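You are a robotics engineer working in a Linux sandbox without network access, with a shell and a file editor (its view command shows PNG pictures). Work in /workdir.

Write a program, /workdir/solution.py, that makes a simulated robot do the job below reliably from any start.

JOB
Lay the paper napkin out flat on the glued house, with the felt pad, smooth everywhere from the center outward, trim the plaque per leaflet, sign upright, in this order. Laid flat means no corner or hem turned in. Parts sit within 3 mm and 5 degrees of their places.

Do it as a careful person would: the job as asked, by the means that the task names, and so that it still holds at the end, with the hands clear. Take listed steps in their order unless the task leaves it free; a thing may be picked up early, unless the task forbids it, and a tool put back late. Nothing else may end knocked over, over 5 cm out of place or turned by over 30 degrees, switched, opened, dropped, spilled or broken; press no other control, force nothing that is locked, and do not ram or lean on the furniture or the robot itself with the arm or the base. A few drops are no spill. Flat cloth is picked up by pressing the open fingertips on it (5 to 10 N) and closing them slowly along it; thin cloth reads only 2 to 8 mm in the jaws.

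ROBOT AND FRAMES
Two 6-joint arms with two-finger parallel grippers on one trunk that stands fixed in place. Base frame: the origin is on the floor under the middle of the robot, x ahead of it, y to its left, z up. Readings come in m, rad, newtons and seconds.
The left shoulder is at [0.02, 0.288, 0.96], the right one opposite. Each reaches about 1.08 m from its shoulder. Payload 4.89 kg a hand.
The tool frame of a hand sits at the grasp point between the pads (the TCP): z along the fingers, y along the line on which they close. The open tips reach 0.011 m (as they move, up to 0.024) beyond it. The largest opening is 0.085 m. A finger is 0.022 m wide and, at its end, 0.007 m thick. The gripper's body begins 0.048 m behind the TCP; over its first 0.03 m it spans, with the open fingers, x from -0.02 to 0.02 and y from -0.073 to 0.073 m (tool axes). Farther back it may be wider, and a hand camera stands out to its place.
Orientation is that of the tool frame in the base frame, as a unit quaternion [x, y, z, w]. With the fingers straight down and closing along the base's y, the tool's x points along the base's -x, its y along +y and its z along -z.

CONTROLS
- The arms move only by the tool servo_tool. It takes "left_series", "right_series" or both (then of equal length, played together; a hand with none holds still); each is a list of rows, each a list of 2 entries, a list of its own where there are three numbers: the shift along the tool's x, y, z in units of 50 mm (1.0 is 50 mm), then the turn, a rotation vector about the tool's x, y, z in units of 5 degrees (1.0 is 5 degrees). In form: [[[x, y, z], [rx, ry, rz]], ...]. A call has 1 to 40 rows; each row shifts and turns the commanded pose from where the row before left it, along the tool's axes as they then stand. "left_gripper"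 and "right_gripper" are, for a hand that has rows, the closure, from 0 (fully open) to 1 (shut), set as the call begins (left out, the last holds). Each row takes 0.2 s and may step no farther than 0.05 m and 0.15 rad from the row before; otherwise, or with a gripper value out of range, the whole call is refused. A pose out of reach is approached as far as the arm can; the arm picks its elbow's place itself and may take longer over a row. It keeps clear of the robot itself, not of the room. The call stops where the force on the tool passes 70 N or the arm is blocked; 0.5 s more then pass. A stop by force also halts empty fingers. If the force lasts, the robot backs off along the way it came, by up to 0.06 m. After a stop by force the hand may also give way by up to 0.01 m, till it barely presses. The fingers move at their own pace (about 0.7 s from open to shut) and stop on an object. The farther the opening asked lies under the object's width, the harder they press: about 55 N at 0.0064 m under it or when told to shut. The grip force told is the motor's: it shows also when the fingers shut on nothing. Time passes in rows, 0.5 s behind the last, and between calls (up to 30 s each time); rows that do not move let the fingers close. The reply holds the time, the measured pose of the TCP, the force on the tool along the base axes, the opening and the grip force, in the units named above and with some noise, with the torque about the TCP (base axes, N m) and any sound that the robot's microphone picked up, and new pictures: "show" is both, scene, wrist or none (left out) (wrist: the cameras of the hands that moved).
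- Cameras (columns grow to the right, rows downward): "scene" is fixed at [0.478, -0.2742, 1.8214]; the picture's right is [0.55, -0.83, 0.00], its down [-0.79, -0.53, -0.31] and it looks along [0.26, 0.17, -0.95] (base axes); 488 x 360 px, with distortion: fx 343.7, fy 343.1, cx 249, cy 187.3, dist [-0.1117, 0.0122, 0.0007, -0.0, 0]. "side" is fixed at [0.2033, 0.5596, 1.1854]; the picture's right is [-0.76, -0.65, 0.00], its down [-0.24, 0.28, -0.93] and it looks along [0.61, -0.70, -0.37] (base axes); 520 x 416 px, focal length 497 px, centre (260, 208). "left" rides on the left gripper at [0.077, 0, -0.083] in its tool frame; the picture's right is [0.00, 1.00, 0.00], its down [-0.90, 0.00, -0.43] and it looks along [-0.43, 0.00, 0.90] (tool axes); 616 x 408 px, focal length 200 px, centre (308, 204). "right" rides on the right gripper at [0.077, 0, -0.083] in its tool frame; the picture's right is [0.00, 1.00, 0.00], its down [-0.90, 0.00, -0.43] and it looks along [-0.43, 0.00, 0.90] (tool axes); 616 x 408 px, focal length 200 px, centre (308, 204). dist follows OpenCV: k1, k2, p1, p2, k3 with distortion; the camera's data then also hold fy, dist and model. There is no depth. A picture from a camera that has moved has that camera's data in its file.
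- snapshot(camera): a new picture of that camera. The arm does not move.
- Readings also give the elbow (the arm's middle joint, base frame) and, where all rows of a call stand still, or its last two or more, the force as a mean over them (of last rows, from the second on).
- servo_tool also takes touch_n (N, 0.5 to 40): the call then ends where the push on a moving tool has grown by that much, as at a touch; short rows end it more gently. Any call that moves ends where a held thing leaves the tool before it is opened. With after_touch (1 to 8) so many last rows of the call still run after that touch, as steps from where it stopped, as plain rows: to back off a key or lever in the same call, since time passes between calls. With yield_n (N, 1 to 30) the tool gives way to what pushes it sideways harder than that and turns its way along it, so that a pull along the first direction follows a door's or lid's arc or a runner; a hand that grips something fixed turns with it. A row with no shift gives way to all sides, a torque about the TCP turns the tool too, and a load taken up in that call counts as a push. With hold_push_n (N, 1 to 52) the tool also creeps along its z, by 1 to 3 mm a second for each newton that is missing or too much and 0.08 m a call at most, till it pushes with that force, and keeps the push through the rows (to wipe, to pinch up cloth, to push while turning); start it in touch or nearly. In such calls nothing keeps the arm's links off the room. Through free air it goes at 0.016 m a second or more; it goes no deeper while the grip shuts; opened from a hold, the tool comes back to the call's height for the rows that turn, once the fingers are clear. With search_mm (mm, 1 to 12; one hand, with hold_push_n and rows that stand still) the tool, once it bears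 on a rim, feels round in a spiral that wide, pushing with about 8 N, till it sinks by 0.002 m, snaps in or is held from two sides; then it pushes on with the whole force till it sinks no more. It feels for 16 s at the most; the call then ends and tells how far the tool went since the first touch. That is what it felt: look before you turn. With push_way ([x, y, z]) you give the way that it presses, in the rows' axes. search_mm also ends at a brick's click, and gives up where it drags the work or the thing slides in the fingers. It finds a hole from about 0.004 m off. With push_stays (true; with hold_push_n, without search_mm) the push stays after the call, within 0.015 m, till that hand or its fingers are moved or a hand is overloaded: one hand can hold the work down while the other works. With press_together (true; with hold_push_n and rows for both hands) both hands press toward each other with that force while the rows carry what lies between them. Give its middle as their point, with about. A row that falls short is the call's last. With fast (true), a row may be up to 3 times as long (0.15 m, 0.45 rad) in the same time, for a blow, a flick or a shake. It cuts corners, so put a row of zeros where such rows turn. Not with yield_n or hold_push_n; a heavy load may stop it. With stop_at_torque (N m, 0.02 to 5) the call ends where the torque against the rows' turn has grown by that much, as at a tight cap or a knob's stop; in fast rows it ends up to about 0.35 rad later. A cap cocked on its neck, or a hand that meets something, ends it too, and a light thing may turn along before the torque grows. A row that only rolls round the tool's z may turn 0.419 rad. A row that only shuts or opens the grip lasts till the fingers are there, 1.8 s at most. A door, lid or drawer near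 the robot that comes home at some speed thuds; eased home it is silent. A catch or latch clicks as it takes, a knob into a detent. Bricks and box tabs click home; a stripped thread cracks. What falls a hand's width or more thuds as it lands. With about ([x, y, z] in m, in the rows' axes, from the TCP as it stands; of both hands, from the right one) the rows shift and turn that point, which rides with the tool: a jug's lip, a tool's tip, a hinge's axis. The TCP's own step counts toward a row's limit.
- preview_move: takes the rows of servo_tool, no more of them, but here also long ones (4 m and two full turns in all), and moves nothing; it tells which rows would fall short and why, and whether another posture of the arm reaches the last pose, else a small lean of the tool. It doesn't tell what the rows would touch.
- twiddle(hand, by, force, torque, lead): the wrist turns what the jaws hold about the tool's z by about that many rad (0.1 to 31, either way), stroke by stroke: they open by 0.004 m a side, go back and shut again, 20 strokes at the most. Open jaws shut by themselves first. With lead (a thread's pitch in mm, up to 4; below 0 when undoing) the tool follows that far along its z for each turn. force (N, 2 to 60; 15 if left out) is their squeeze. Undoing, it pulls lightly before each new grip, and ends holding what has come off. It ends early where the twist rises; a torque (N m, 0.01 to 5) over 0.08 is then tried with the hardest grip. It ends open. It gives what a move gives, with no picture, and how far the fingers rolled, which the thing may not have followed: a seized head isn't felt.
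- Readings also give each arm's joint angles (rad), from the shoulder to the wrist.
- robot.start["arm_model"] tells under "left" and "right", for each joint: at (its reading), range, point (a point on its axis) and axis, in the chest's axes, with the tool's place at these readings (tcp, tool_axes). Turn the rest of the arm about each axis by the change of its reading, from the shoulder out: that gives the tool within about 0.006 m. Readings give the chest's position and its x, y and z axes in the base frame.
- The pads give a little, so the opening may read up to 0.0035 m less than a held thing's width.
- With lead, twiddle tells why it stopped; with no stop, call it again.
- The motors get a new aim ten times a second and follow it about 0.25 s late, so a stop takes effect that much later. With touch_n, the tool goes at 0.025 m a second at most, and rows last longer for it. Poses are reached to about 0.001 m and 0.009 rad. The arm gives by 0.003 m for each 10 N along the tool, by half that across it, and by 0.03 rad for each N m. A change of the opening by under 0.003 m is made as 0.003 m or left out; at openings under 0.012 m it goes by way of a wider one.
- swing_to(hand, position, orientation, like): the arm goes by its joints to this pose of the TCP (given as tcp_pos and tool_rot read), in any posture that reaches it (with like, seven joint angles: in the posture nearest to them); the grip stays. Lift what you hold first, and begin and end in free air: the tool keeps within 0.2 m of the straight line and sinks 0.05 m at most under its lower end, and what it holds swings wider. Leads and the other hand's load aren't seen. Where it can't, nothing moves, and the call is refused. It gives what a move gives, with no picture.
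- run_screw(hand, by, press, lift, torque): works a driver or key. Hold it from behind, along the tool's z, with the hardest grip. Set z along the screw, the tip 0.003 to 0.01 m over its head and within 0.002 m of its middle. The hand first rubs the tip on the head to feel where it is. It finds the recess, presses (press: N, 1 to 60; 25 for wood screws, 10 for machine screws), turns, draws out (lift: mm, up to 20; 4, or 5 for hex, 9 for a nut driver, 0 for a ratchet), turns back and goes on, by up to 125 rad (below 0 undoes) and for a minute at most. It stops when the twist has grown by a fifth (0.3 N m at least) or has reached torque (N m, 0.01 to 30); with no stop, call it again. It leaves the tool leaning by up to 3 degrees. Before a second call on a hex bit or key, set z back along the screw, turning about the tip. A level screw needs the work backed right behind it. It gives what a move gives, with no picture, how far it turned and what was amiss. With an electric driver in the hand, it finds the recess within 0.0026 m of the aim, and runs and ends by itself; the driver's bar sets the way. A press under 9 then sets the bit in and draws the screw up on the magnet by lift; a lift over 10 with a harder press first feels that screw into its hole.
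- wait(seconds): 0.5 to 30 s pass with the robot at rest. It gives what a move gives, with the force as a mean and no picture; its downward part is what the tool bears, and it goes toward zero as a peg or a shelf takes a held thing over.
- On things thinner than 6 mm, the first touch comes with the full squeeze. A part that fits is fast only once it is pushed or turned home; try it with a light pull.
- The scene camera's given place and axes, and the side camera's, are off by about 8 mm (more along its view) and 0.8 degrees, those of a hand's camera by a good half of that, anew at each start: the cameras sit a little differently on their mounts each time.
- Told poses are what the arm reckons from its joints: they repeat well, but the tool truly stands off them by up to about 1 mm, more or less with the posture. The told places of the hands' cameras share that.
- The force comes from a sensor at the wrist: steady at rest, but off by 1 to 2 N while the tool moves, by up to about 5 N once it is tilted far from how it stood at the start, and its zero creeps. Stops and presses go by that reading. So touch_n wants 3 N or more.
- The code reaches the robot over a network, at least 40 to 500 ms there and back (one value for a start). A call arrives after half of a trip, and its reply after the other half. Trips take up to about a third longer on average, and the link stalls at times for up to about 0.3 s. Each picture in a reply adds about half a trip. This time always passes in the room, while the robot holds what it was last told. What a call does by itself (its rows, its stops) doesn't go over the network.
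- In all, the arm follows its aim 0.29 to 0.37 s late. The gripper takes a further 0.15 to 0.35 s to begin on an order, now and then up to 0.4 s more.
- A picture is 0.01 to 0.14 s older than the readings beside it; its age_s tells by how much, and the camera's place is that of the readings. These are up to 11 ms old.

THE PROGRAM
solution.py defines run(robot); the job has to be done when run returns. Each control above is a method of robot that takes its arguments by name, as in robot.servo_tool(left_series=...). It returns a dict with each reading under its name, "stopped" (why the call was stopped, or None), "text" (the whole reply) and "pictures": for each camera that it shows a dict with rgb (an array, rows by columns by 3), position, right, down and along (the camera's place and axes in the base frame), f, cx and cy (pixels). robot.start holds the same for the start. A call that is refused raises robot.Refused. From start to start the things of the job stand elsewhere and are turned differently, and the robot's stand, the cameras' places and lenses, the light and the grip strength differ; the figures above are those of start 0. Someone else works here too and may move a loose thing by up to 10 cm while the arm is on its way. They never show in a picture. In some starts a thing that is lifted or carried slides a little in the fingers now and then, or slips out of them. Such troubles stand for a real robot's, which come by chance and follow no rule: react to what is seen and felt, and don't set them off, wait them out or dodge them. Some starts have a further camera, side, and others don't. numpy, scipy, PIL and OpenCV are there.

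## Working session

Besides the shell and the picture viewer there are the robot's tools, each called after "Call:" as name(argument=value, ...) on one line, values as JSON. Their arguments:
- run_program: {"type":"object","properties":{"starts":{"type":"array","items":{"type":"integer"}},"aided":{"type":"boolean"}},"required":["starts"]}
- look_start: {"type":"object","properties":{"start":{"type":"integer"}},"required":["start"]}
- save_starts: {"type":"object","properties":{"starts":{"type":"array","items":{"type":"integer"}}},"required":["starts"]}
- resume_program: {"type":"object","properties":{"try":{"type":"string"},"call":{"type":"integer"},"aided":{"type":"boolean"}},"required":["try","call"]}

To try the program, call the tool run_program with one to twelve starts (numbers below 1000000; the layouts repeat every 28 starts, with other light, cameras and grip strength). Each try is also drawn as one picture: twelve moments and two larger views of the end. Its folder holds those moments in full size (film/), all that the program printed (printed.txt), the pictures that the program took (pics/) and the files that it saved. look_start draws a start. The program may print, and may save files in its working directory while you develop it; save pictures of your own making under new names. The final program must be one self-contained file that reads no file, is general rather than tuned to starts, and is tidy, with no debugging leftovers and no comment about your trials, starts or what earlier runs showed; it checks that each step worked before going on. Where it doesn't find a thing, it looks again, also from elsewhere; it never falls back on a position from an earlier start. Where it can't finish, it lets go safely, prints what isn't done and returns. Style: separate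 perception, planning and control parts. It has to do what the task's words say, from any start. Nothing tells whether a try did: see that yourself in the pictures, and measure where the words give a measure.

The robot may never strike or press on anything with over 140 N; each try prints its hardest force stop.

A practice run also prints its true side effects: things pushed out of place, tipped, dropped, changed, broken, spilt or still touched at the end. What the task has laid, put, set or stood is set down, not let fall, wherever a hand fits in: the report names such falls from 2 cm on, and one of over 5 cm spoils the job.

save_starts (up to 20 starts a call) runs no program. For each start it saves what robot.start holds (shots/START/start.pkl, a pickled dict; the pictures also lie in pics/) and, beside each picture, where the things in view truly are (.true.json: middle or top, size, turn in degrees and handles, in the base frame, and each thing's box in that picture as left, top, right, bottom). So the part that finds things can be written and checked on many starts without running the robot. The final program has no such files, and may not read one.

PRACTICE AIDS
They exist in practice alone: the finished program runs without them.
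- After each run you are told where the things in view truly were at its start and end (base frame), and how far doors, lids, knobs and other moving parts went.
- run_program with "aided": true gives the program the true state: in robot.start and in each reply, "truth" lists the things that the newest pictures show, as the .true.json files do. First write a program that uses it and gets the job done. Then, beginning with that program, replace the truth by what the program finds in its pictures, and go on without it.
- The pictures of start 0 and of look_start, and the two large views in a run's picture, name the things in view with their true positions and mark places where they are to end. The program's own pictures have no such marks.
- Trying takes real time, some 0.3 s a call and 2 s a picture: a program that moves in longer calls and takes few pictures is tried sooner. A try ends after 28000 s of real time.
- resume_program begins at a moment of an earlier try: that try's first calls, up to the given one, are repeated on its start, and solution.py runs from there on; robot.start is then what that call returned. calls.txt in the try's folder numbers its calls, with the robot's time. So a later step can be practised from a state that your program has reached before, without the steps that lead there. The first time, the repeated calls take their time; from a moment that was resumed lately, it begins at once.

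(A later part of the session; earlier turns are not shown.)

```bash
cd /workdir; cat src/a_head.py src/b_kit.py src/c_see.py
```

```text
"""Lay and smooth the napkin on the plaque's house, then trim the plaque per leaflet.

The file has five parts: the kit and the hand as known beforehand, geometry, perception,
planning and control. Lengths are in metres and angles in degrees unless told otherwise.
A pose is a 4 x 4 matrix in the robot's base frame.
"""
import itertools
from contextlib import suppress
from dataclasses import dataclass, field, replace
from functools import cached_property, partial

import cv2
import numpy as np
from scipy import ndimage
from scipy.spatial import cKDTree
from scipy.spatial.transform import Rotation

MM = 0.001
UP = np.array([0.0, 0.0, 1.0])


class Trouble(Exception):
    """A step could not be done."""


class Slipped(Trouble):
    """A thing has slipped in, or out of, the hand that held it."""


# ======================================================================================
# Geometry
# ======================================================================================

def pose_of(position=(0, 0, 0), rotation=np.eye(3)):
    pose = np.eye(4)
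    pose[:3, :3], pose[:3, 3] = rotation, position
    return pose


def turned(vector):
    """The rotation matrix of a rotation vector in radians."""
    return cv2.Rodrigues(np.asarray(vector, float))[0]


def turn_of(rotation):
    """The rotation vector of a rotation matrix, in radians."""
    return Rotation.from_matrix(rotation[:3, :3]).as_rotvec()


def upright(x=0.0, y=0.0, z=0.0, yaw=0.0):
    return pose_of((x, y, z), turned(np.radians(yaw) * UP))


def yaw_of(pose):
    return heading(pose[:2, 0])


def tilt_of(pose):
    return np.degrees(np.arccos(np.clip(pose[2, 2], -1, 1)))


def inverse(pose):
    return pose_of(-pose[:3, :3].T @ pose[:3, 3], pose[:3, :3].T)


def transform(pose, points):
    return np.asarray(points) @ pose[:3, :3].T + pose[:3, 3]


def shifted(pose, shift):
    return pose_of(pose[:3, 3] + shift, pose[:3, :3])


def raised(pose, height):
    return shifted(pose, height * UP)


def nudged(pose, step):
    """The pose after a shift and a turn (radians) in its own axes."""
    return pose @ pose_of(step[:3], turned(step[3:6]))


def distance(a, b):
    return np.linalg.norm(a[:3, 3] - b[:3, 3])


def angle_between(a, b):
    return np.degrees(np.linalg.norm(turn_of(a[:3, :3].T @ b[:3, :3])))


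def nearest_turned(poses, pose):
    """Of some poses, the one that is turned least from a given one."""
    return min(poses, key=lambda option: angle_between(option, pose))


def unit(vector):
    return vector / np.linalg.norm(vector, axis=-1, keepdims=True)


def at_height(points, z):
    return np.column_stack([points, np.broadcast_to(z, len(points))])


def heading(direction):
    return np.degrees(np.arctan2(direction[1], direction[0]))


def hand_down(yaw, lean=0.0):
    """Tool axes with the fingers down and the camera behind them as seen along the yaw.

    With a lean the fingers point that much forward and the camera comes down.
    """
    lean = turned([0, -np.radians(lean), 0])
    return turned(np.radians(yaw) * UP) @ lean @ np.diag([-1.0, 1.0, -1.0])


def leaning(direction, angle):
    """The rotation that swings what points down toward a level direction."""
    return turned(np.radians(angle) * unit(np.cross([*direction[:2], 0], UP)))


def along_outline(outline, spacing):
    """Points round a polygon: its corners, and more between them so that none is far from the next."""
    return np.vstack([np.linspace(a, b, int(np.linalg.norm(b - a) / spacing) + 1, endpoint=False)
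                      for a, b in zip(outline, np.roll(outline, -1, axis=0))])


def outline_distance(outline, points):
    """Distance of points in the plane from a polygon, negative inside it."""
    sides = np.roll(outline, -1, axis=0) - outline
    offset = points[:, None] - outline
    along = np.clip((offset * sides).sum(2) / (sides ** 2).sum(1), 0, 1)
    gap = np.linalg.norm(offset - along[..., None] * sides, axis=2).min(1)
    spans = (offset[..., 1] < 0) != (offset[..., 1] < sides[:, 1])
    left = (sides[:, 0] * offset[..., 1] > sides[:, 1] * offset[..., 0]) == (sides[:, 1] > 0)
    return np.where((spans & left).sum(1) % 2, -gap, gap)


# ======================================================================================
# The kit, as the leaflet draws it, and the hand
# ======================================================================================

TABLE = 0.740
BOARD_TOP = 18 * MM
HOUSE_TOP = 38 * MM
PEG_HEIGHT = 8 * MM


def polygon(*corners):
    return np.array(corners, float) * MM


def rectangle(length, width):
    x, y = length / 2, width / 2
    return polygon((-x, -y), (x, -y), (x, y), (-x, y))


def mirrored(*right_half):
    """A polygon from its right half, listed from the bottom up."""
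    return polygon(*right_half, *[(-x, y) for x, y in reversed(right_half) if x])


def rosette(radii, count):
    angles = np.pi / 2 + 2 * np.pi * np.arange(count) / count
    return np.resize(radii, count)[:, None] * np.column_stack([np.cos(angles), np.sin(angles)]) * MM


@dataclass(frozen=True, eq=False)
class Shape:
    """A prism on its own xy plane that looks the same after `symmetry` turns about z."""
    name: str
    outline: np.ndarray
    height: float
    colour: str
    symmetry: int = 1
    base: float = 0.0

    @property
    def radius(self):
        return np.linalg.norm(self.outline, axis=1).max()

    @property
    def corners(self):
        return np.vstack([at_height(self.outline, self.base), at_height(self.outline, self.height)])

    @property
    def turns(self):
        return [upright(yaw=360 * k / self.symmetry) for k in range(self.symmetry)]

    @cached_property
    def top(self):
        """Points all over its top."""
        steps = np.arange(-self.radius, self.radius, max(4 * MM, self.radius / 25))
        grid = np.stack(np.meshgrid(steps, steps), axis=-1).reshape(-1, 2)
        inner = grid[outline_distance(self.outline, grid) < 0]
        return at_height(np.vstack([inner, along_outline(self.outline, 3 * MM)]), self.height)


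GABLE = mirrored((54, -84), (54, 24), (0, 84))
BOARD = Shape("board", rectangle(268.5, 278.5), BOARD_TOP, "board")
HOUSE = Shape("house", GABLE, HOUSE_TOP, "white", base=BOARD_TOP)
NAPKIN = Shape("napkin", GABLE, 0.5 * MM, "checked")
PAD = Shape("felt pad", mirrored((21.5, -13.5), (23.5, -11.5), (23.5, 11.5), (21.5, 13.5)),
            37.5 * MM, "teal", 2, base=5.5 * MM)  # its handle, which stands on the felt
CHIMNEY = Shape("chimney", polygon((11, -38.5), (11, 38.5), (-11, 38.5), (-11, -14.5)),
                30 * MM, "red")
SLAT = Shape("roof slat", mirrored((42, -7), (57.5, 7)), 32 * MM, "dark")
TREE = Shape("tree", mirrored((8, -41), (8, -23), (25, -23), (11.5, 0), (19, 0), (8, 19), (13, 19),
                              (0, 41)), 26 * MM, "green")
STAR = Shape("star", rosette((26, 13), 10), 20 * MM, "gold", 5)
DISC = Shape("snowflake disc", rosette((21,), 36), 20 * MM, "blue", 6)
SIGN = Shape("sign", rectangle(100, 26), 20 * MM, "cream")
LETTERS = (polygon((-33, -8), (-33, 8), (-21, -8), (-21, 8)),
           polygon((-7.5, 8.5), (-13, 6), (-14.5, 0), (-13, -6), (-7.5, -8.5), (-2, -6), (-0.5, 0),
                   (-2, 6), (-7.5, 8.5)),
           polygon((17, 8), (7.5, 8), (7.5, 0), (14, 0), (7.5, 0), (7.5, -8), (17, -8)),
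           polygon((26, 8), (26, -8), (36, -8)))


def on_board(x, y, yaw=0.0):
    return upright(x * MM, y * MM, BOARD_TOP, yaw)


# The trimmings in the leaflet's order. Seen from above, the plaque's y points to the roof's ridge.
PLACES = ((CHIMNEY, on_board(47.1, 93)),
          (SLAT, on_board(34.8, 62.5, -48)), (SLAT, on_board(-34.8, 62.5, 48)),
          (TREE, on_board(102, -51)), (TREE, on_board(-102, -51)),
          (DISC, on_board(104, 98)), (STAR, on_board(-95, 98)),
          (SIGN, on_board(0, -120)))
LOOSE = (NAPKIN, PAD, CHIMNEY, STAR, DISC, SLAT, SLAT, TREE, TREE, SIGN)  # the plainest first


@dataclass(frozen=True)
class Grip:
    """A way to take a thing, in its own axes and in millimetres."""
    x: float
    y: float
    yaw: float    # of the direction square to the line on which the fingers close
    width: float
    tips: float   # how high above its bottom the fingers end
    cost: float = 0.0


PINCH = Grip(0, 70, 90, 1.6, 0)
GRIPS = {PAD: [Grip(0, 0, 0, 28, 5.1)],
         CHIMNEY: [Grip(0, 10.5, 90, 22, 8)],
         SLAT: [Grip(x, 0, 0, 14, 22.5, abs(x) / 30) for x in (0, -32, 35)],
         TREE: [Grip(0, 4, 90, 38, 4), Grip(12.5, 9, 21.3, 68.7, 4, 1.5),
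                Grip(-12.5, 9, -21.3, 68.7, 4, 1.5)],
         STAR: [Grip(0, 4, 90, 49.5, 4)],
         DISC: [Grip(0, 0, yaw, 42, 4) for yaw in (0, 20, 40)],
         SIGN: [Grip(x, 0, 0, 26, 4, abs(x) / 15) for x in (0, -20, 20)]}

HANDS = ("left", "right")
FULL_OPENING = 85 * MM
CAMERA = np.array([77, 0, -83]) * MM


def other_hand(side):
    return HANDS[side == "left"]


def tip_reach(opening):
    """How far the fingertips stand beyond the TCP."""
    return np.interp(opening / MM, [0, 17, 25, 34, 42.5, 51, 59, 68, 77, 85],
                     [23.9, 24.3, 24.1, 23.4, 21.9, 20.6, 19.1, 16.8, 13.8, 10.9]) * MM


def hand_boxes(opening):
    """The hand as boxes in the tool frame, each by its low and high corner; finger pads first."""
    inner, tip = opening / 2 / MM, tip_reach(opening) / MM
    finger = [((-11, inner, tip - 38), (11, inner + 8, tip)),
              ((-11, inner, tip - 38), (11, inner + 13, tip - 10)),
              ((-14, inner, tip - 46), (14, inner + 18, tip - 34)),
              ((-14, inner, tip - 66), (14, inner + 31, tip - 45)),
              ((-20, 10 + max(inner - 25, 0), -95), (20, max(inner + 31, 66), tip - 60))]
    boxes = []
    for (x0, y0, z0), (x1, y1, z1) in finger:
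        boxes += [((x0, y0, z0), (x1, y1, z1)), ((x0, -y1, z0), (x1, -y0, z1))]
    boxes += [((-20, -30, -80), (20, 30, -58)), ((-36, -48, -200), (36, 48, -70)),
              ((-59, -25, -130), (-30, 25, -72)), ((38, -22, -125), (100, 22, -75))]
    return np.array(boxes, float) * MM


def box_corners(box):
    return np.array(list(itertools.product(*box.T)))


# ======================================================================================
# Perception
# ======================================================================================

@dataclass(eq=False)
class Eye:
    """What is learnt about one hand's camera: how it truly sits, and the tint it gives the table."""
    mount: np.ndarray
    error: np.ndarray = field(default_factory=lambda: np.eye(4))
    wood: np.ndarray = None


@dataclass(frozen=True)
class Area:
    """A rectangle in a plane, cut into square cells; rows run along y."""
    low: tuple
    high: tuple
    cell: float

    @classmethod
    def around(cls, centre, reach, cell):
        return cls(tuple(centre[:2] - reach), tuple(centre[:2] + reach), cell)

    @property
    def points(self):
        x, y = (np.arange(low, high + 1e-9, self.cell) for low, high in zip(self.low, self.high))
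        return np.stack(np.meshgrid(x, y), axis=-1)

    def index(self, points):
        return (np.asarray(points)[..., :2] - self.low) / self.cell


WORKTOP = Area((0.54, -0.72), (1.10, 0.56), 2 * MM)


def ramp(value, zero, one):
    return np.clip((value - zero) / (one - zero), 0, 1)


def likeness_of(colour, warm, yellow, light):
    """How much a tint (log red/green, log green/blue, log green, over the table's) is a colour."""
    grey = ramp(yellow, -0.14, -0.28) * ramp(warm, -0.50, -0.36)
    recipes = {
        "red": lambda: ramp(warm, 0.18, 0.48),
        "green": lambda: ramp(warm, -0.22, -0.44) * ramp(yellow, -0.30, -0.20),
        "teal": lambda: ramp(warm, -0.22, -0.46) * ramp(yellow, -0.08, -0.20) * ramp(yellow, -0.6, -0.45),
        "gold": lambda: ramp(yellow, 0.10, 0.34),
        "blue": lambda: ramp(yellow, -0.22, -0.44) * ramp(warm, 0.1, -0.1) * ramp(warm - yellow, -0.1, 0.1),
        "dark": lambda: np.maximum(grey * ramp(light, -0.25, -0.55), ramp(light, -1.15, -1.55))
        * ramp(abs(warm + 0.16), 0.34, 0.22),
        "cream": lambda: ramp(yellow, -0.12, -0.24) * ramp(warm, -0.42, -0.30) * ramp(light, -0.8, -0.45),
        "white": lambda: grey * ramp(warm, 0.02, -0.08) * ramp(light, -0.8, -0.45),
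        "checked": lambda: grey * ramp(warm, 0.1, 0.0) * ramp(yellow, -0.6, -0.48),
        "board": lambda: ramp(yellow + warm + 0.3 * light, -0.02, -0.32),
        "table": lambda: ramp(abs(yellow - 0.02), 0.20, 0.12) * ramp(abs(warm), 0.13, 0.08)
        * ramp(light - cv2.medianBlur(np.uint8(50 * light + 150), 31) / 50 + 3, -0.45, -0.30),
    }
    return recipes[colour]().astype(np.float32)


def camera_pose(picture):
    axes = np.column_stack([picture["right"], picture["down"], picture["along"]])
    return pose_of(picture["position"], Rotation.from_matrix(axes).as_matrix())


def sample(image, pixels):
    """The image's values at pixel coordinates, given as an array of rows of them."""
    return cv2.remap(image, (pixels - 0.5).astype(np.float32), None, cv2.INTER_LINEAR)


def fill(image, corners, value=1):
    cv2.fillPoly(image, [np.round(np.clip(corners, -4e3, 4e3) * 16).astype(np.int32)], value, shift=4)


class View:
    """One picture of a hand's camera."""

    def __init__(self, picture, eye, opening):
        self.eye, self.opening = eye, opening
        self.rgb = picture["rgb"].astype(np.float32)
        self.told = camera_pose(picture)
        self.focal, self.centre = picture["f"], np.array([picture["cx"], picture["cy"]])
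        logs = np.log(cv2.GaussianBlur(self.rgb, (0, 0), 0.7) + 8)
        self.tint = np.dstack([logs[..., 0] - logs[..., 1], logs[..., 1] - logs[..., 2], logs[..., 1]])
        self._likeness = {}

    @property
    def pose(self):
        return self.told @ self.eye.error

    @property
    def tool(self):
        return self.told @ inverse(self.eye.mount)

    def project(self, points):
        seen = transform(inverse(self.pose), points)
        return seen[..., :2] / np.maximum(seen[..., 2:], 1e-3) * self.focal + self.centre

    def clear(self, margin=3, blockers=()):
        """Where the picture isn't hidden by the hand or by any (shape, pose) of the blockers."""
        hand = np.zeros(self.rgb.shape[:2], np.uint8)
        hand[[0, -1]] = hand[:, [0, -1]] = 1
        for shape, pose in blockers:
            hand |= silhouette(shape, pose, self)
        for box in hand_boxes(self.opening)[:-2]:
            corners = box_corners(box)
            corners[:, 2] = np.maximum(corners[:, 2], -0.1)
            pixels = self.project(transform(self.tool, corners)).astype(np.float32)
            fill(hand, cv2.convexHull(pixels)[:, 0] - 0.5)
        return 1 - cv2.dilate(hand, np.ones((2 * margin + 1,) * 2, np.uint8))

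    def likeness(self, colour):
        if colour not in self._likeness:
            warm, yellow = np.moveaxis(self.tint[..., :2] - self.eye.wood, 2, 0)
            wood = (abs(warm) < 0.1) & (abs(yellow) < 0.15)
            light = self.tint[..., 2] - np.percentile(self.tint[wood, 2] if wood.any() else 5.0, 80)
< truncated lines 405-509 >
...about `axes`.
    With `calibrate`, the views are of one camera, and the way it sits is corrected too.
    `blockers` are (shape, pose) of things in front of the group.
    """
    spread = np.r_[spread, np.repeat([8 * MM, 0.015], 3) * calibrate, 0.4]
    total = np.zeros(13)
    for search in searches:
        matches, rim = [], 0
        for view in views:
            clear = view.clear(3, blockers)
            for shape, place in bodies:
                points, pixels, normals = contour(shape, pose @ place, view, clear)
                if len(points):
                    offsets, weights = find_edges(view, shape.colour, pixels, normals, search)
                    edges = pixels + offsets[:, None] * normals
                    matches.append((view, transform(place, points), edges, normals, weights))
                    rim += len(points)
        if rim < 8:
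            return Fit(pose, 0.0, rim)
        weights = np.concatenate([match[-1] for match in matches])
        for _ in range(4):
            misses, slopes = (np.concatenate(part) for part in
                              zip(*(edge_misses(pose, axes, *match[:-1]) for match in matches)))
            misses -= total[12]
            trust = weights / (1 + (misses / (0.3 * search)) ** 2)
            slopes = slopes * spread
            normal = slopes.T @ (slopes * trust[:, None]) + np.eye(13)
            pull = slopes.T @ (trust * misses) + total / np.maximum(spread, 1e-12)
            step = -np.linalg.solve(normal, pull) * spread
            total += step
            pose = pose_of(pose[:3, 3] + axes @ step[:3], turned(axes @ step[3:6]) @ pose[:3, :3])
            if calibrate:
                views[0].eye.error = nudged(views[0].eye.error, step[6:12])
    return Fit(pose, np.mean(weights * ramp(abs(misses), 1.3, 0.7)), rim)


def edge_misses(pose, axes, view, points, edges, normals):
    """By how many pixels the points miss their edges, and how that changes with the unknowns."""
    arms = points @ pose[:3, :3].T
    seen = transform(inverse(view.pose), arms + pose[:3, 3])
    flat = seen[:, :2] / seen[:, 2:]
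    misses = ((flat * view.focal + view.centre - edges) * normals).sum(1)
    in_camera = np.column_stack([normals, -(normals * flat).sum(1)]) * view.focal / seen[:, 2:]
    in_base = in_camera @ view.pose[:3, :3].T
    return misses, np.column_stack([in_base @ axes, np.cross(arms, in_base) @ axes, -in_camera,
                                    -np.cross(seen, in_camera), -np.ones(len(seen))])


def colour_map(colour, views, area, z):
    """The likeness to a colour on a level plane, from the views that look down on it best."""
    total = weight = 1e-9
    for view in views:
        pixels = view.pixels_of(area, upright(z=z))
        aside = np.linalg.norm(area.points - view.pose[:2, 3], axis=2) / (view.pose[2, 3] - z)
        share = sample(view.clear(), pixels) / (1 + aside ** 2) ** 5
        total, weight = total + share * sample(view.likeness(colour), pixels), weight + share
    return (total / weight * (weight > 1e-8)).astype(np.float32)


def covered(shape, pose, area, margin):
    """The cells of an area that lie under a thing or within a margin of it."""
    mask = np.zeros(area.points.shape[:2], np.uint8)
    draw_prism(mask, area.index(transform(pose, shape.corners)))
    return cv2.distanceTransform(1 - mask, cv2.DIST_L2, 3) * area.cell <= margin


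def stencil(shape, pose, cell):
    """Weights that answer to a shape's footprint and to its lack just round it."""
    corners = transform(pose, shape.corners)[:, :2] / cell
    half = int(abs(corners).max()) + 7
    inside = np.zeros((2 * half + 1,) * 2, np.uint8)
    draw_prism(inside, corners + half)
    gap = cv2.distanceTransform(1 - inside, cv2.DIST_L2, 3) * cell
    border = (gap > 2 * MM) & (gap < 10 * MM)
    return (inside / inside.sum() - border / border.sum()).astype(np.float32)


def sightings(shape, views, area, floor=TABLE, rest=np.eye(4), count=3, avoid=()):
    """The likeliest poses of a shape that lies in a given way on a floor, the best first.

    `avoid` holds the (shape, pose) of other things, which it is not to be mistaken for.
    """
    heights = transform(rest, shape.corners)[:, 2]
    evidence = colour_map(shape.colour, views, area, floor + (heights.min() + heights.max()) / 2)
    yaws = np.arange(0, 360 / (shape.symmetry if tilt_of(rest) < 1 else 1), 8.0)
    answers = np.array([cv2.filter2D(evidence, -1, stencil(shape, upright(yaw=yaw) @ rest, area.cell),
                                     borderType=cv2.BORDER_CONSTANT) for yaw in yaws])
    best, points, found = answers.max(0), area.points, []
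    for other, pose in avoid:
        best[covered(other, pose, area, 3 * MM)] = 0
    for _ in range(count):
        row, column = np.unravel_index(best.argmax(), best.shape)
        if best[row, column] < 0.25:
            break
        window = np.s_[max(row - 8, 0):row + 9, max(column - 8, 0):column + 9]
        by_yaw = answers[(slice(None), *window)].reshape(len(yaws), -1)
        peaks = by_yaw.max(1)
        peaks[peaks < ndimage.maximum_filter1d(peaks, 5, mode="wrap")] = 0
        starts = [upright(*points[window].reshape(-1, 2)[by_yaw[k].argmax()], floor, yaws[k])
                  for k in np.argsort(-peaks)[:4] if peaks[k] > 0.7 * peaks.max()]
        near = nearest_views(views, starts[0])
        fits = [fit_pose([(shape, rest)], start, near) for start in starts]
        fit = max(fits, key=lambda fit: fit.support)
        fit = Fit(fit.pose @ rest, fit.support * ramp(peaks.max(), -0.6, 1), fit.length)
        if all(distance(fit.pose, other.pose) > 15 * MM for other in found):
            found.append(fit)
        best[covered(shape, starts[0] @ rest, area, 10 * MM)] = 0
    return sorted(found, key=lambda fit: -fit.support)


def find_things(views, plaque):
    """The likeliest pose of each loose thing that shows in the views, as (shape, pose)."""
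    found = []
    for shape in dict.fromkeys(LOOSE):
        count = LOOSE.count(shape)
        fits = sightings(shape, views, WORKTOP, count=count + 2, avoid=[(BOARD, plaque), *found])
        found += [(shape, fit.pose) for fit in fits[:count]]
    return found


def find_again(shape, views, area, solids):
    """The best sighting of a thing on the table, else on the board or the house, or None.

    `solids` are the (shape, pose) of the board, the house and then all the other things.
    """
    for floor in (None, 0, 1):
        if floor is None:
            fits = sightings(shape, views, area, count=2, avoid=solids)
        else:
            under, pose = solids[floor]
            fits = sightings(shape, views, Area.around(pose[:3, 3], under.radius, area.cell),
                             TABLE + under.height, count=2, avoid=solids[floor + 1:])
            fits = [fit for fit in fits
                    if outline_distance(under.outline, (inverse(pose) @ fit.pose)[None, :2, 3]) < 0]
        note("again", shape.name, floor, [("%.2f" % fit.support, truth_error(shape, fit.pose)) for fit in fits])
        if fits and fits[0].support > FOUND:
            return fits[0].pose
    return None


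def find_plaque(assembly, guess, view, blockers):
    """The plaque with all that is on it, where it was or else a hand's width or so from there."""
    def fit_from(shift):
        return fit_pose(assembly, shifted(guess, (*shift, 0)), [view], searches=(14, 8, 4, 2, 2),
                        blockers=blockers)
    fit = fit_from((0, 0))
    if fit.support > FOUND:
        return fit
    return max(map(fit_from, Area.around(np.zeros(2), 0.1, 0.025).points.reshape(-1, 2)),
               key=lambda fit: fit.support)


def fit_held(shape, guess, view, alike):
    """The pose of a thing in the fingers. It is taken to sit level unless it has plainly slid.

    `alike` are the (shape, pose) of things behind it that have its colour.
    """
    fit_from = partial(fit_pose, [(shape, np.eye(4))], views=[view], blockers=alike)
    level = fit_from(guess, spread=LEVEL, searches=(12, 6, 3, 2, 2), axes=guess[:3, :3])
    starts = [shifted(guess, (along * view.tool[:3, 0] - down * UP) * MM)
              for along in (-6, 0, 6) for down in (0, 4, 8)]
    slid = max((fit_from(start, spread=SLID, searches=(8, 4, 2, 2), axes=view.tool[:3, :3])
                for start in starts), key=lambda fit: fit.support)
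    note("held", shape.name, "%.2f %.2f" % (level.support, slid.support), brief(inverse(guess) @ level.pose), brief(inverse(guess) @ slid.pose))
    if distance(level.pose, guess) > 3 * MM and level.support < 0.6:
        level = Fit(guess, 0.0, 0)
    has_slid = shape is not PAD and slid.support > max(level.support + 0.05, 0.7) and (
        slid.support > level.support + 0.12 or angle_between(slid.pose, guess) > 4)
    fit = slid if has_slid else level
    return replace(fit, pose=read_marking(DISC, fit.pose, view)) if shape is DISC else fit


def nearest_views(views, pose, count=2):
    def remoteness(view):
        shown = sample(view.clear(10), view.project(pose[None, None, :3, 3]))[0, 0]
        return distance(view.pose, pose) + (not shown)
    return sorted(views, key=remoteness)[:count]


def top_face(shape, pose, view, area):
    """The green channel of a part's top, laid out in the part's own axes."""
    return sample(view.rgb[..., 1], view.pixels_of(area, pose @ upright(z=shape.height)))


def read_marking(shape, pose, view):
    """The pose turned so that the lettering or the snowflake stands upright in it."""
    if shape is SIGN:
        area = Area((-40 * MM, -10 * MM), (40 * MM, 10 * MM), 0.5 * MM)
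        letters = np.zeros(area.points.shape[:2], np.float32)
        cv2.polylines(letters, [np.int32(area.index(stroke)) for stroke in LETTERS], False, 1, 3)
        letters = cv2.GaussianBlur(letters, (0, 0), 2)
        face = top_face(shape, pose, view, area)
        ink = cv2.GaussianBlur(face, (0, 0), 10) - face
        return pose @ upright(yaw=180 * ((ink * letters).sum() < (ink[::-1, ::-1] * letters).sum()))
    if shape is DISC:
        area = Area.around(np.zeros(2), 17 * MM, 0.5 * MM)
        spots = area.points @ [1, 1j]
        ring = (abs(spots) > 12 * MM) & (abs(spots) < 16.5 * MM)
        light = top_face(shape, pose, view, area)[ring]
        arms = ((light - light.mean()) * unit_powers(spots[ring] / 1j, 6)).sum()
        return pose @ upright(yaw=np.degrees(np.angle(arms)) / 6)
    return pose


def unit_powers(numbers, power):
    return (numbers / abs(numbers)) ** power


class Print:
    """The napkin's pattern as it showed on the table, by which it is found again on the house."""
    AREA = Area((-54 * MM, -84 * MM), (54 * MM, 84 * MM), 1 * MM)
    SEARCH = Area((-76 * MM, -106 * MM), (76 * MM, 106 * MM), 1 * MM)

    def __init__(self, view, pose):
        self.pattern = self.tones(view, pose, self.AREA)
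        points = self.AREA.points
        self.depth = -outline_distance(GABLE, points.reshape(-1, 2)).reshape(points.shape[:2])

    @staticmethod
    def tones(view, pose, area):
        face = sample(view.rgb[..., 1], view.pixels_of(area, pose @ upright(z=NAPKIN.height)))
        return cv2.GaussianBlur(np.log(face + 30), (0, 0), 1.5)

    def match(self, view, guess):
        scores = cv2.matchTemplate(self.tones(view, guess, self.SEARCH), self.pattern, cv2.TM_CCOEFF_NORMED,
                                   mask=np.float32(self.depth > 2 * MM))
        scores = cv2.resize(np.nan_to_num(scores, posinf=0), None, fx=3, fy=3, interpolation=cv2.INTER_CUBIC)
        row, column = np.array(np.unravel_index(scores.argmax(), scores.shape)) - len(scores) // 2
        return Fit(guess @ upright(column * MM / 3, row * MM / 3), float(scores.max()), 0)

    def find(self, view, guess):
        """Where the napkin lies near a pose; the support tells how well its pattern shows."""
        for yaws in (np.arange(-24, 25, 3), np.arange(-2, 2.1, 0.25)):
            fit = max((self.match(view, guess @ upright(yaw=yaw)) for yaw in yaws), key=lambda fit: fit.support)
            guess = fit.pose
        return fit

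    def flaw(self, view, pose):
        """How much the worst patch of the napkin differs from its pattern; a fold gives about 1."""
        inside = self.depth > 5 * MM
        seen, known = ((tones - tones[inside].mean()) / tones[inside].std()
                       for tones in (self.tones(view, pose, self.AREA), self.pattern))
        span = np.ones((9, 9), np.uint8)
        beyond = np.maximum(seen - cv2.dilate(known, span), cv2.erode(known, span) - seen)
        return ndimage.uniform_filter(np.maximum(beyond, 0) * inside, 9).max() / np.ptp(known[inside])


def survey_clutter(views, known, plaque):
    """Points on top of whatever stands about besides the known things, and points of bare table.

    What hides the table from most views stands on it: if slim it is taken to be tall, if broad to
    be low, and behind the plaque it is the leaflet, which leans back. A cabinet adjoins the table's
    near right corner.
    """
    area = Area((0.48, -0.85), (1.20, 0.65), 5 * MM)
    levels = np.array([0, 10, 20]) * MM
    shown, bare = np.zeros((2, len(levels), *area.points.shape[:2]))
    for view in views:
        clear = view.clear(6, known)
        wood = cv2.erode(view.likeness("table"), np.ones((3, 3), np.uint8)) * clear
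        for level, z in enumerate(levels):
            pixels = view.pixels_of(area, upright(z=TABLE + z))
            shown[level] += sample(clear, pixels) > 0
            bare[level] += sample(wood, pixels) > 0.5
    x, y = np.moveaxis(area.points, 2, 0)
    front = x[0, first_rise(bare[0], shown[0], abs(y) < 0.45, axis=0)]
    end = y[first_rise(bare[0], shown[0], (x > front) & (x < 1.0), axis=1), 0]
    top = (x > front + 0.012) & (y > end + 0.012)
    hidden = (shown > 4 * bare) & top
    solid = hidden.all(0) & ndimage.binary_opening(hidden[0], np.ones((2, 2)))
    for shape, pose in known:
        solid &= ~covered(shape, pose, area, 22 * MM)
    broad = ndimage.binary_dilation(ndimage.binary_opening(solid, np.ones((7, 7))), iterations=4)
    heights = ndimage.binary_dilation(solid, iterations=2) * np.where(broad, 35 * MM, 70 * MM)
    behind = (x > plaque[0, 3] + 0.13) & (abs(y - plaque[1, 3]) < 0.36)
    leaflet = np.logical_or.accumulate(ndimage.binary_opening(solid & behind, np.ones((5, 3))), 1)
    heights[behind] = 1.5 * area.cell * np.cumsum(leaflet, axis=1)[behind]
    heights[(x < front + 0.03) & (y < end - 0.01)] = 0.175
    standing = (heights > 0) & (heights < 0.25)
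    inland = (x > front + 0.06) & (y > end + 0.06) & (heights == 0)
    return at_height(area.points[standing], TABLE + heights[standing]), area.points[inland]


def first_rise(bare, shown, within, axis):
    """The first column or row of a map at which the table's top begins."""
    share = (bare * within).sum(axis) / np.maximum((shown * within).sum(axis), 40)
    return np.argmax(ndimage.minimum_filter1d(share, 3) > 0.7 * np.percentile(share, 85)) - 1
```

```bash
cd /workdir; sed -n 110,235p src/c_see.py
```

```text
            fill(hand, cv2.convexHull(pixels)[:, 0] - 0.5)
        return 1 - cv2.dilate(hand, np.ones((2 * margin + 1,) * 2, np.uint8))

    def likeness(self, colour):
        if colour not in self._likeness:
            warm, yellow = np.moveaxis(self.tint[..., :2] - self.eye.wood, 2, 0)
            wood = (abs(warm) < 0.1) & (abs(yellow) < 0.15)
            light = self.tint[..., 2] - np.percentile(self.tint[wood, 2] if wood.any() else 5.0, 80)
            self._likeness[colour] = likeness_of(colour, warm, yellow, light)
        return self._likeness[colour]

    def pixels_of(self, area, plane):
        """Where the cells of an area in the xy plane of a pose lie in the picture."""
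        points = area.points
        return self.project(transform(plane, np.dstack([points, np.zeros(points.shape[:2])])))


def table_tint(views):
    """The commonest tint on the worktop, which is that of the table's wood."""
    area = replace(WORKTOP, cell=5 * MM)
    tints = []
    for view in views:
        pixels = view.pixels_of(area, upright(z=TABLE))
        tints.append(sample(view.tint, pixels)[sample(view.clear(12), pixels) > 0][:, :2])
    tints = np.vstack(tints)
    tints = tints[tints.sum(1) > np.percentile(tints.sum(1), 40)]
    middle = np.median(tints, axis=0)
    return np.median(tints[np.linalg.norm(tints - middle, axis=1) < 0.1], axis=0)


def draw_prism(image, pixels):
    """Fills the picture of a prism, given by its bottom corners and then its top corners."""
    bottom, top = np.split(pixels, 2)
    for face in (bottom, top, *np.stack([bottom, top, np.roll(top, 1, 0), np.roll(bottom, 1, 0)], 1)):
        fill(image, face)


def silhouette(shape, pose, view):
    mask = np.zeros(view.rgb.shape[:2], np.uint8)
    draw_prism(mask, view.project(transform(pose, shape.corners)) - 0.5)
    return mask


def contour(shape, pose, view, clear):
    """Points on the visible rim of a shape, with their pixels and the outward normals there."""
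    eye = transform(inverse(pose), view.pose[:3, 3])
    here, ahead = shape.outline, np.roll(shape.outline, -1, axis=0)
    outward = unit(ahead - here) @ [[0, -1], [1, 0]]
    facing = ((eye[:2] - here) * outward).sum(1) > 0
    edges = []
    for a, b, normal, faces, last in zip(here, ahead, outward, facing, np.roll(facing, 1)):
        if faces != (eye[2] > shape.height):
            edges.append(([*a, shape.height], [*b, shape.height], [*-normal, -1]))
        if faces != (eye[2] < shape.base):
            edges.append(([*a, shape.base], [*b, shape.base], [*-normal, 1]))
        if faces != last:
            edges.append(([*a, shape.base], [*a, shape.height], [*unit(b - a), 0]))
    points, along, inward = [], [], []
    for a, b, inside in np.array(edges):
        length = np.linalg.norm(b - a)
        count = int(length * view.focal / np.linalg.norm((a + b) / 2 - eye) / 2.5) + 1
        points.append(a + (np.arange(count)[:, None] + 0.5) / count * (b - a))
        along.append(np.tile((b - a) / length, (count, 1)))
        inward.append(np.tile(inside, (count, 1)))
    points, along, inward = (np.vstack(part) for part in (points, along, inward))
    pixels, ahead, within = (view.project(transform(pose, points + 0.1 * MM * step))
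                             for step in (0, along, inward))
    normals = unit(ahead - pixels + 1e-9) @ [[0, -1], [1, 0]]
    normals *= -np.sign(((within - pixels) * normals).sum(1, keepdims=True))
    beside = np.stack([pixels, pixels + 2.5 * normals], axis=1)
    shown = sample(clear, beside).all(1) & (sample(silhouette(shape, pose, view), beside)[:, 1] == 0)
    return points[shown], pixels[shown], normals[shown]


def find_edges(view, colour, pixels, normals, search):
    """How far along each normal the colour ends, and how plainly. A short search is a fine one."""
    step, side = 0.25, 10
    offsets = np.arange(-search - side * step, search + side * step + 0.01, step)
    line = pixels[:, None] + offsets[:, None] * normals[:, None]
    like = sample(view.likeness(colour), line)
    contrast = ndimage.correlate1d(like, np.r_[np.ones(side), 0, -np.ones(side)] / side, axis=1)
    if search > 2:
        plain = contrast * (1 - 0.4 * abs(offsets) / search)
    else:
        tones = sample(view.rgb, line)
        across = unit(tones[:, 4:side + 2].mean(1) - tones[:, -side - 2:-4].mean(1) + 1e-6)
        plain = -ndimage.gaussian_filter1d((tones * across[:, None]).sum(2), 2.0, axis=1, order=1)
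    best = plain[:, side:-side].argmax(1) + side
    before, peak, after = (plain[np.arange(len(best)), best + k] for k in (-1, 0, 1))
    between = np.clip(0.5 * (before - after) / np.minimum(before - 2 * peak + after, -1e-6), -1, 1)
    return offsets[best] + step * between, ramp(contrast[np.arange(len(best)), best], 0.1, 0.4)


@dataclass
class Fit:
    pose: np.ndarray
    support: float  # the share of the visible rim that lies on an edge of the right colour
    length: float   # the visible rim, in points


FOUND = 0.4  # the least support of a fit that is believed

# How far a thing may well be from where it is thought to be: three shifts, three turns in radians.
ON_TABLE = np.array([20 * MM, 20 * MM, 0, 0, 0, 0.5])
LEVEL = np.array([3 * MM, 3 * MM, 0.2 * MM, 0.002, 0.002, 0.05])
SLID = np.array([6 * MM, 1 * MM, 6 * MM, 0.01, 0.2, 0.04])


def fit_pose(bodies, pose, views, spread=ON_TABLE, searches=(8, 4, 2, 2), axes=np.eye(3),
             calibrate=False, blockers=()):
    """Moves a rigid group of (shape, place in the group) till its rims lie on the pictures' edges.

    `spread` is how far it may well be off, in shifts along and turns (radians) about `axes`.
    With `calibrate`, the views are of one camera, and the way it sits is corrected too.
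    `blockers` are (shape, pose) of things in front of the group.
    """
    spread = np.r_[spread, np.repeat([8 * MM, 0.015], 3) * calibrate, 0.4]
    total = np.zeros(13)
    for search in searches:
        matches, rim = [], 0
        for view in views:
            clear = view.clear(3, blockers)
            for shape, place in bodies:
                points, pixels, normals = contour(shape, pose @ place, view, clear)
                if len(points):
                    offsets, weights = find_edges(view, shape.colour, pixels, normals, search)
```

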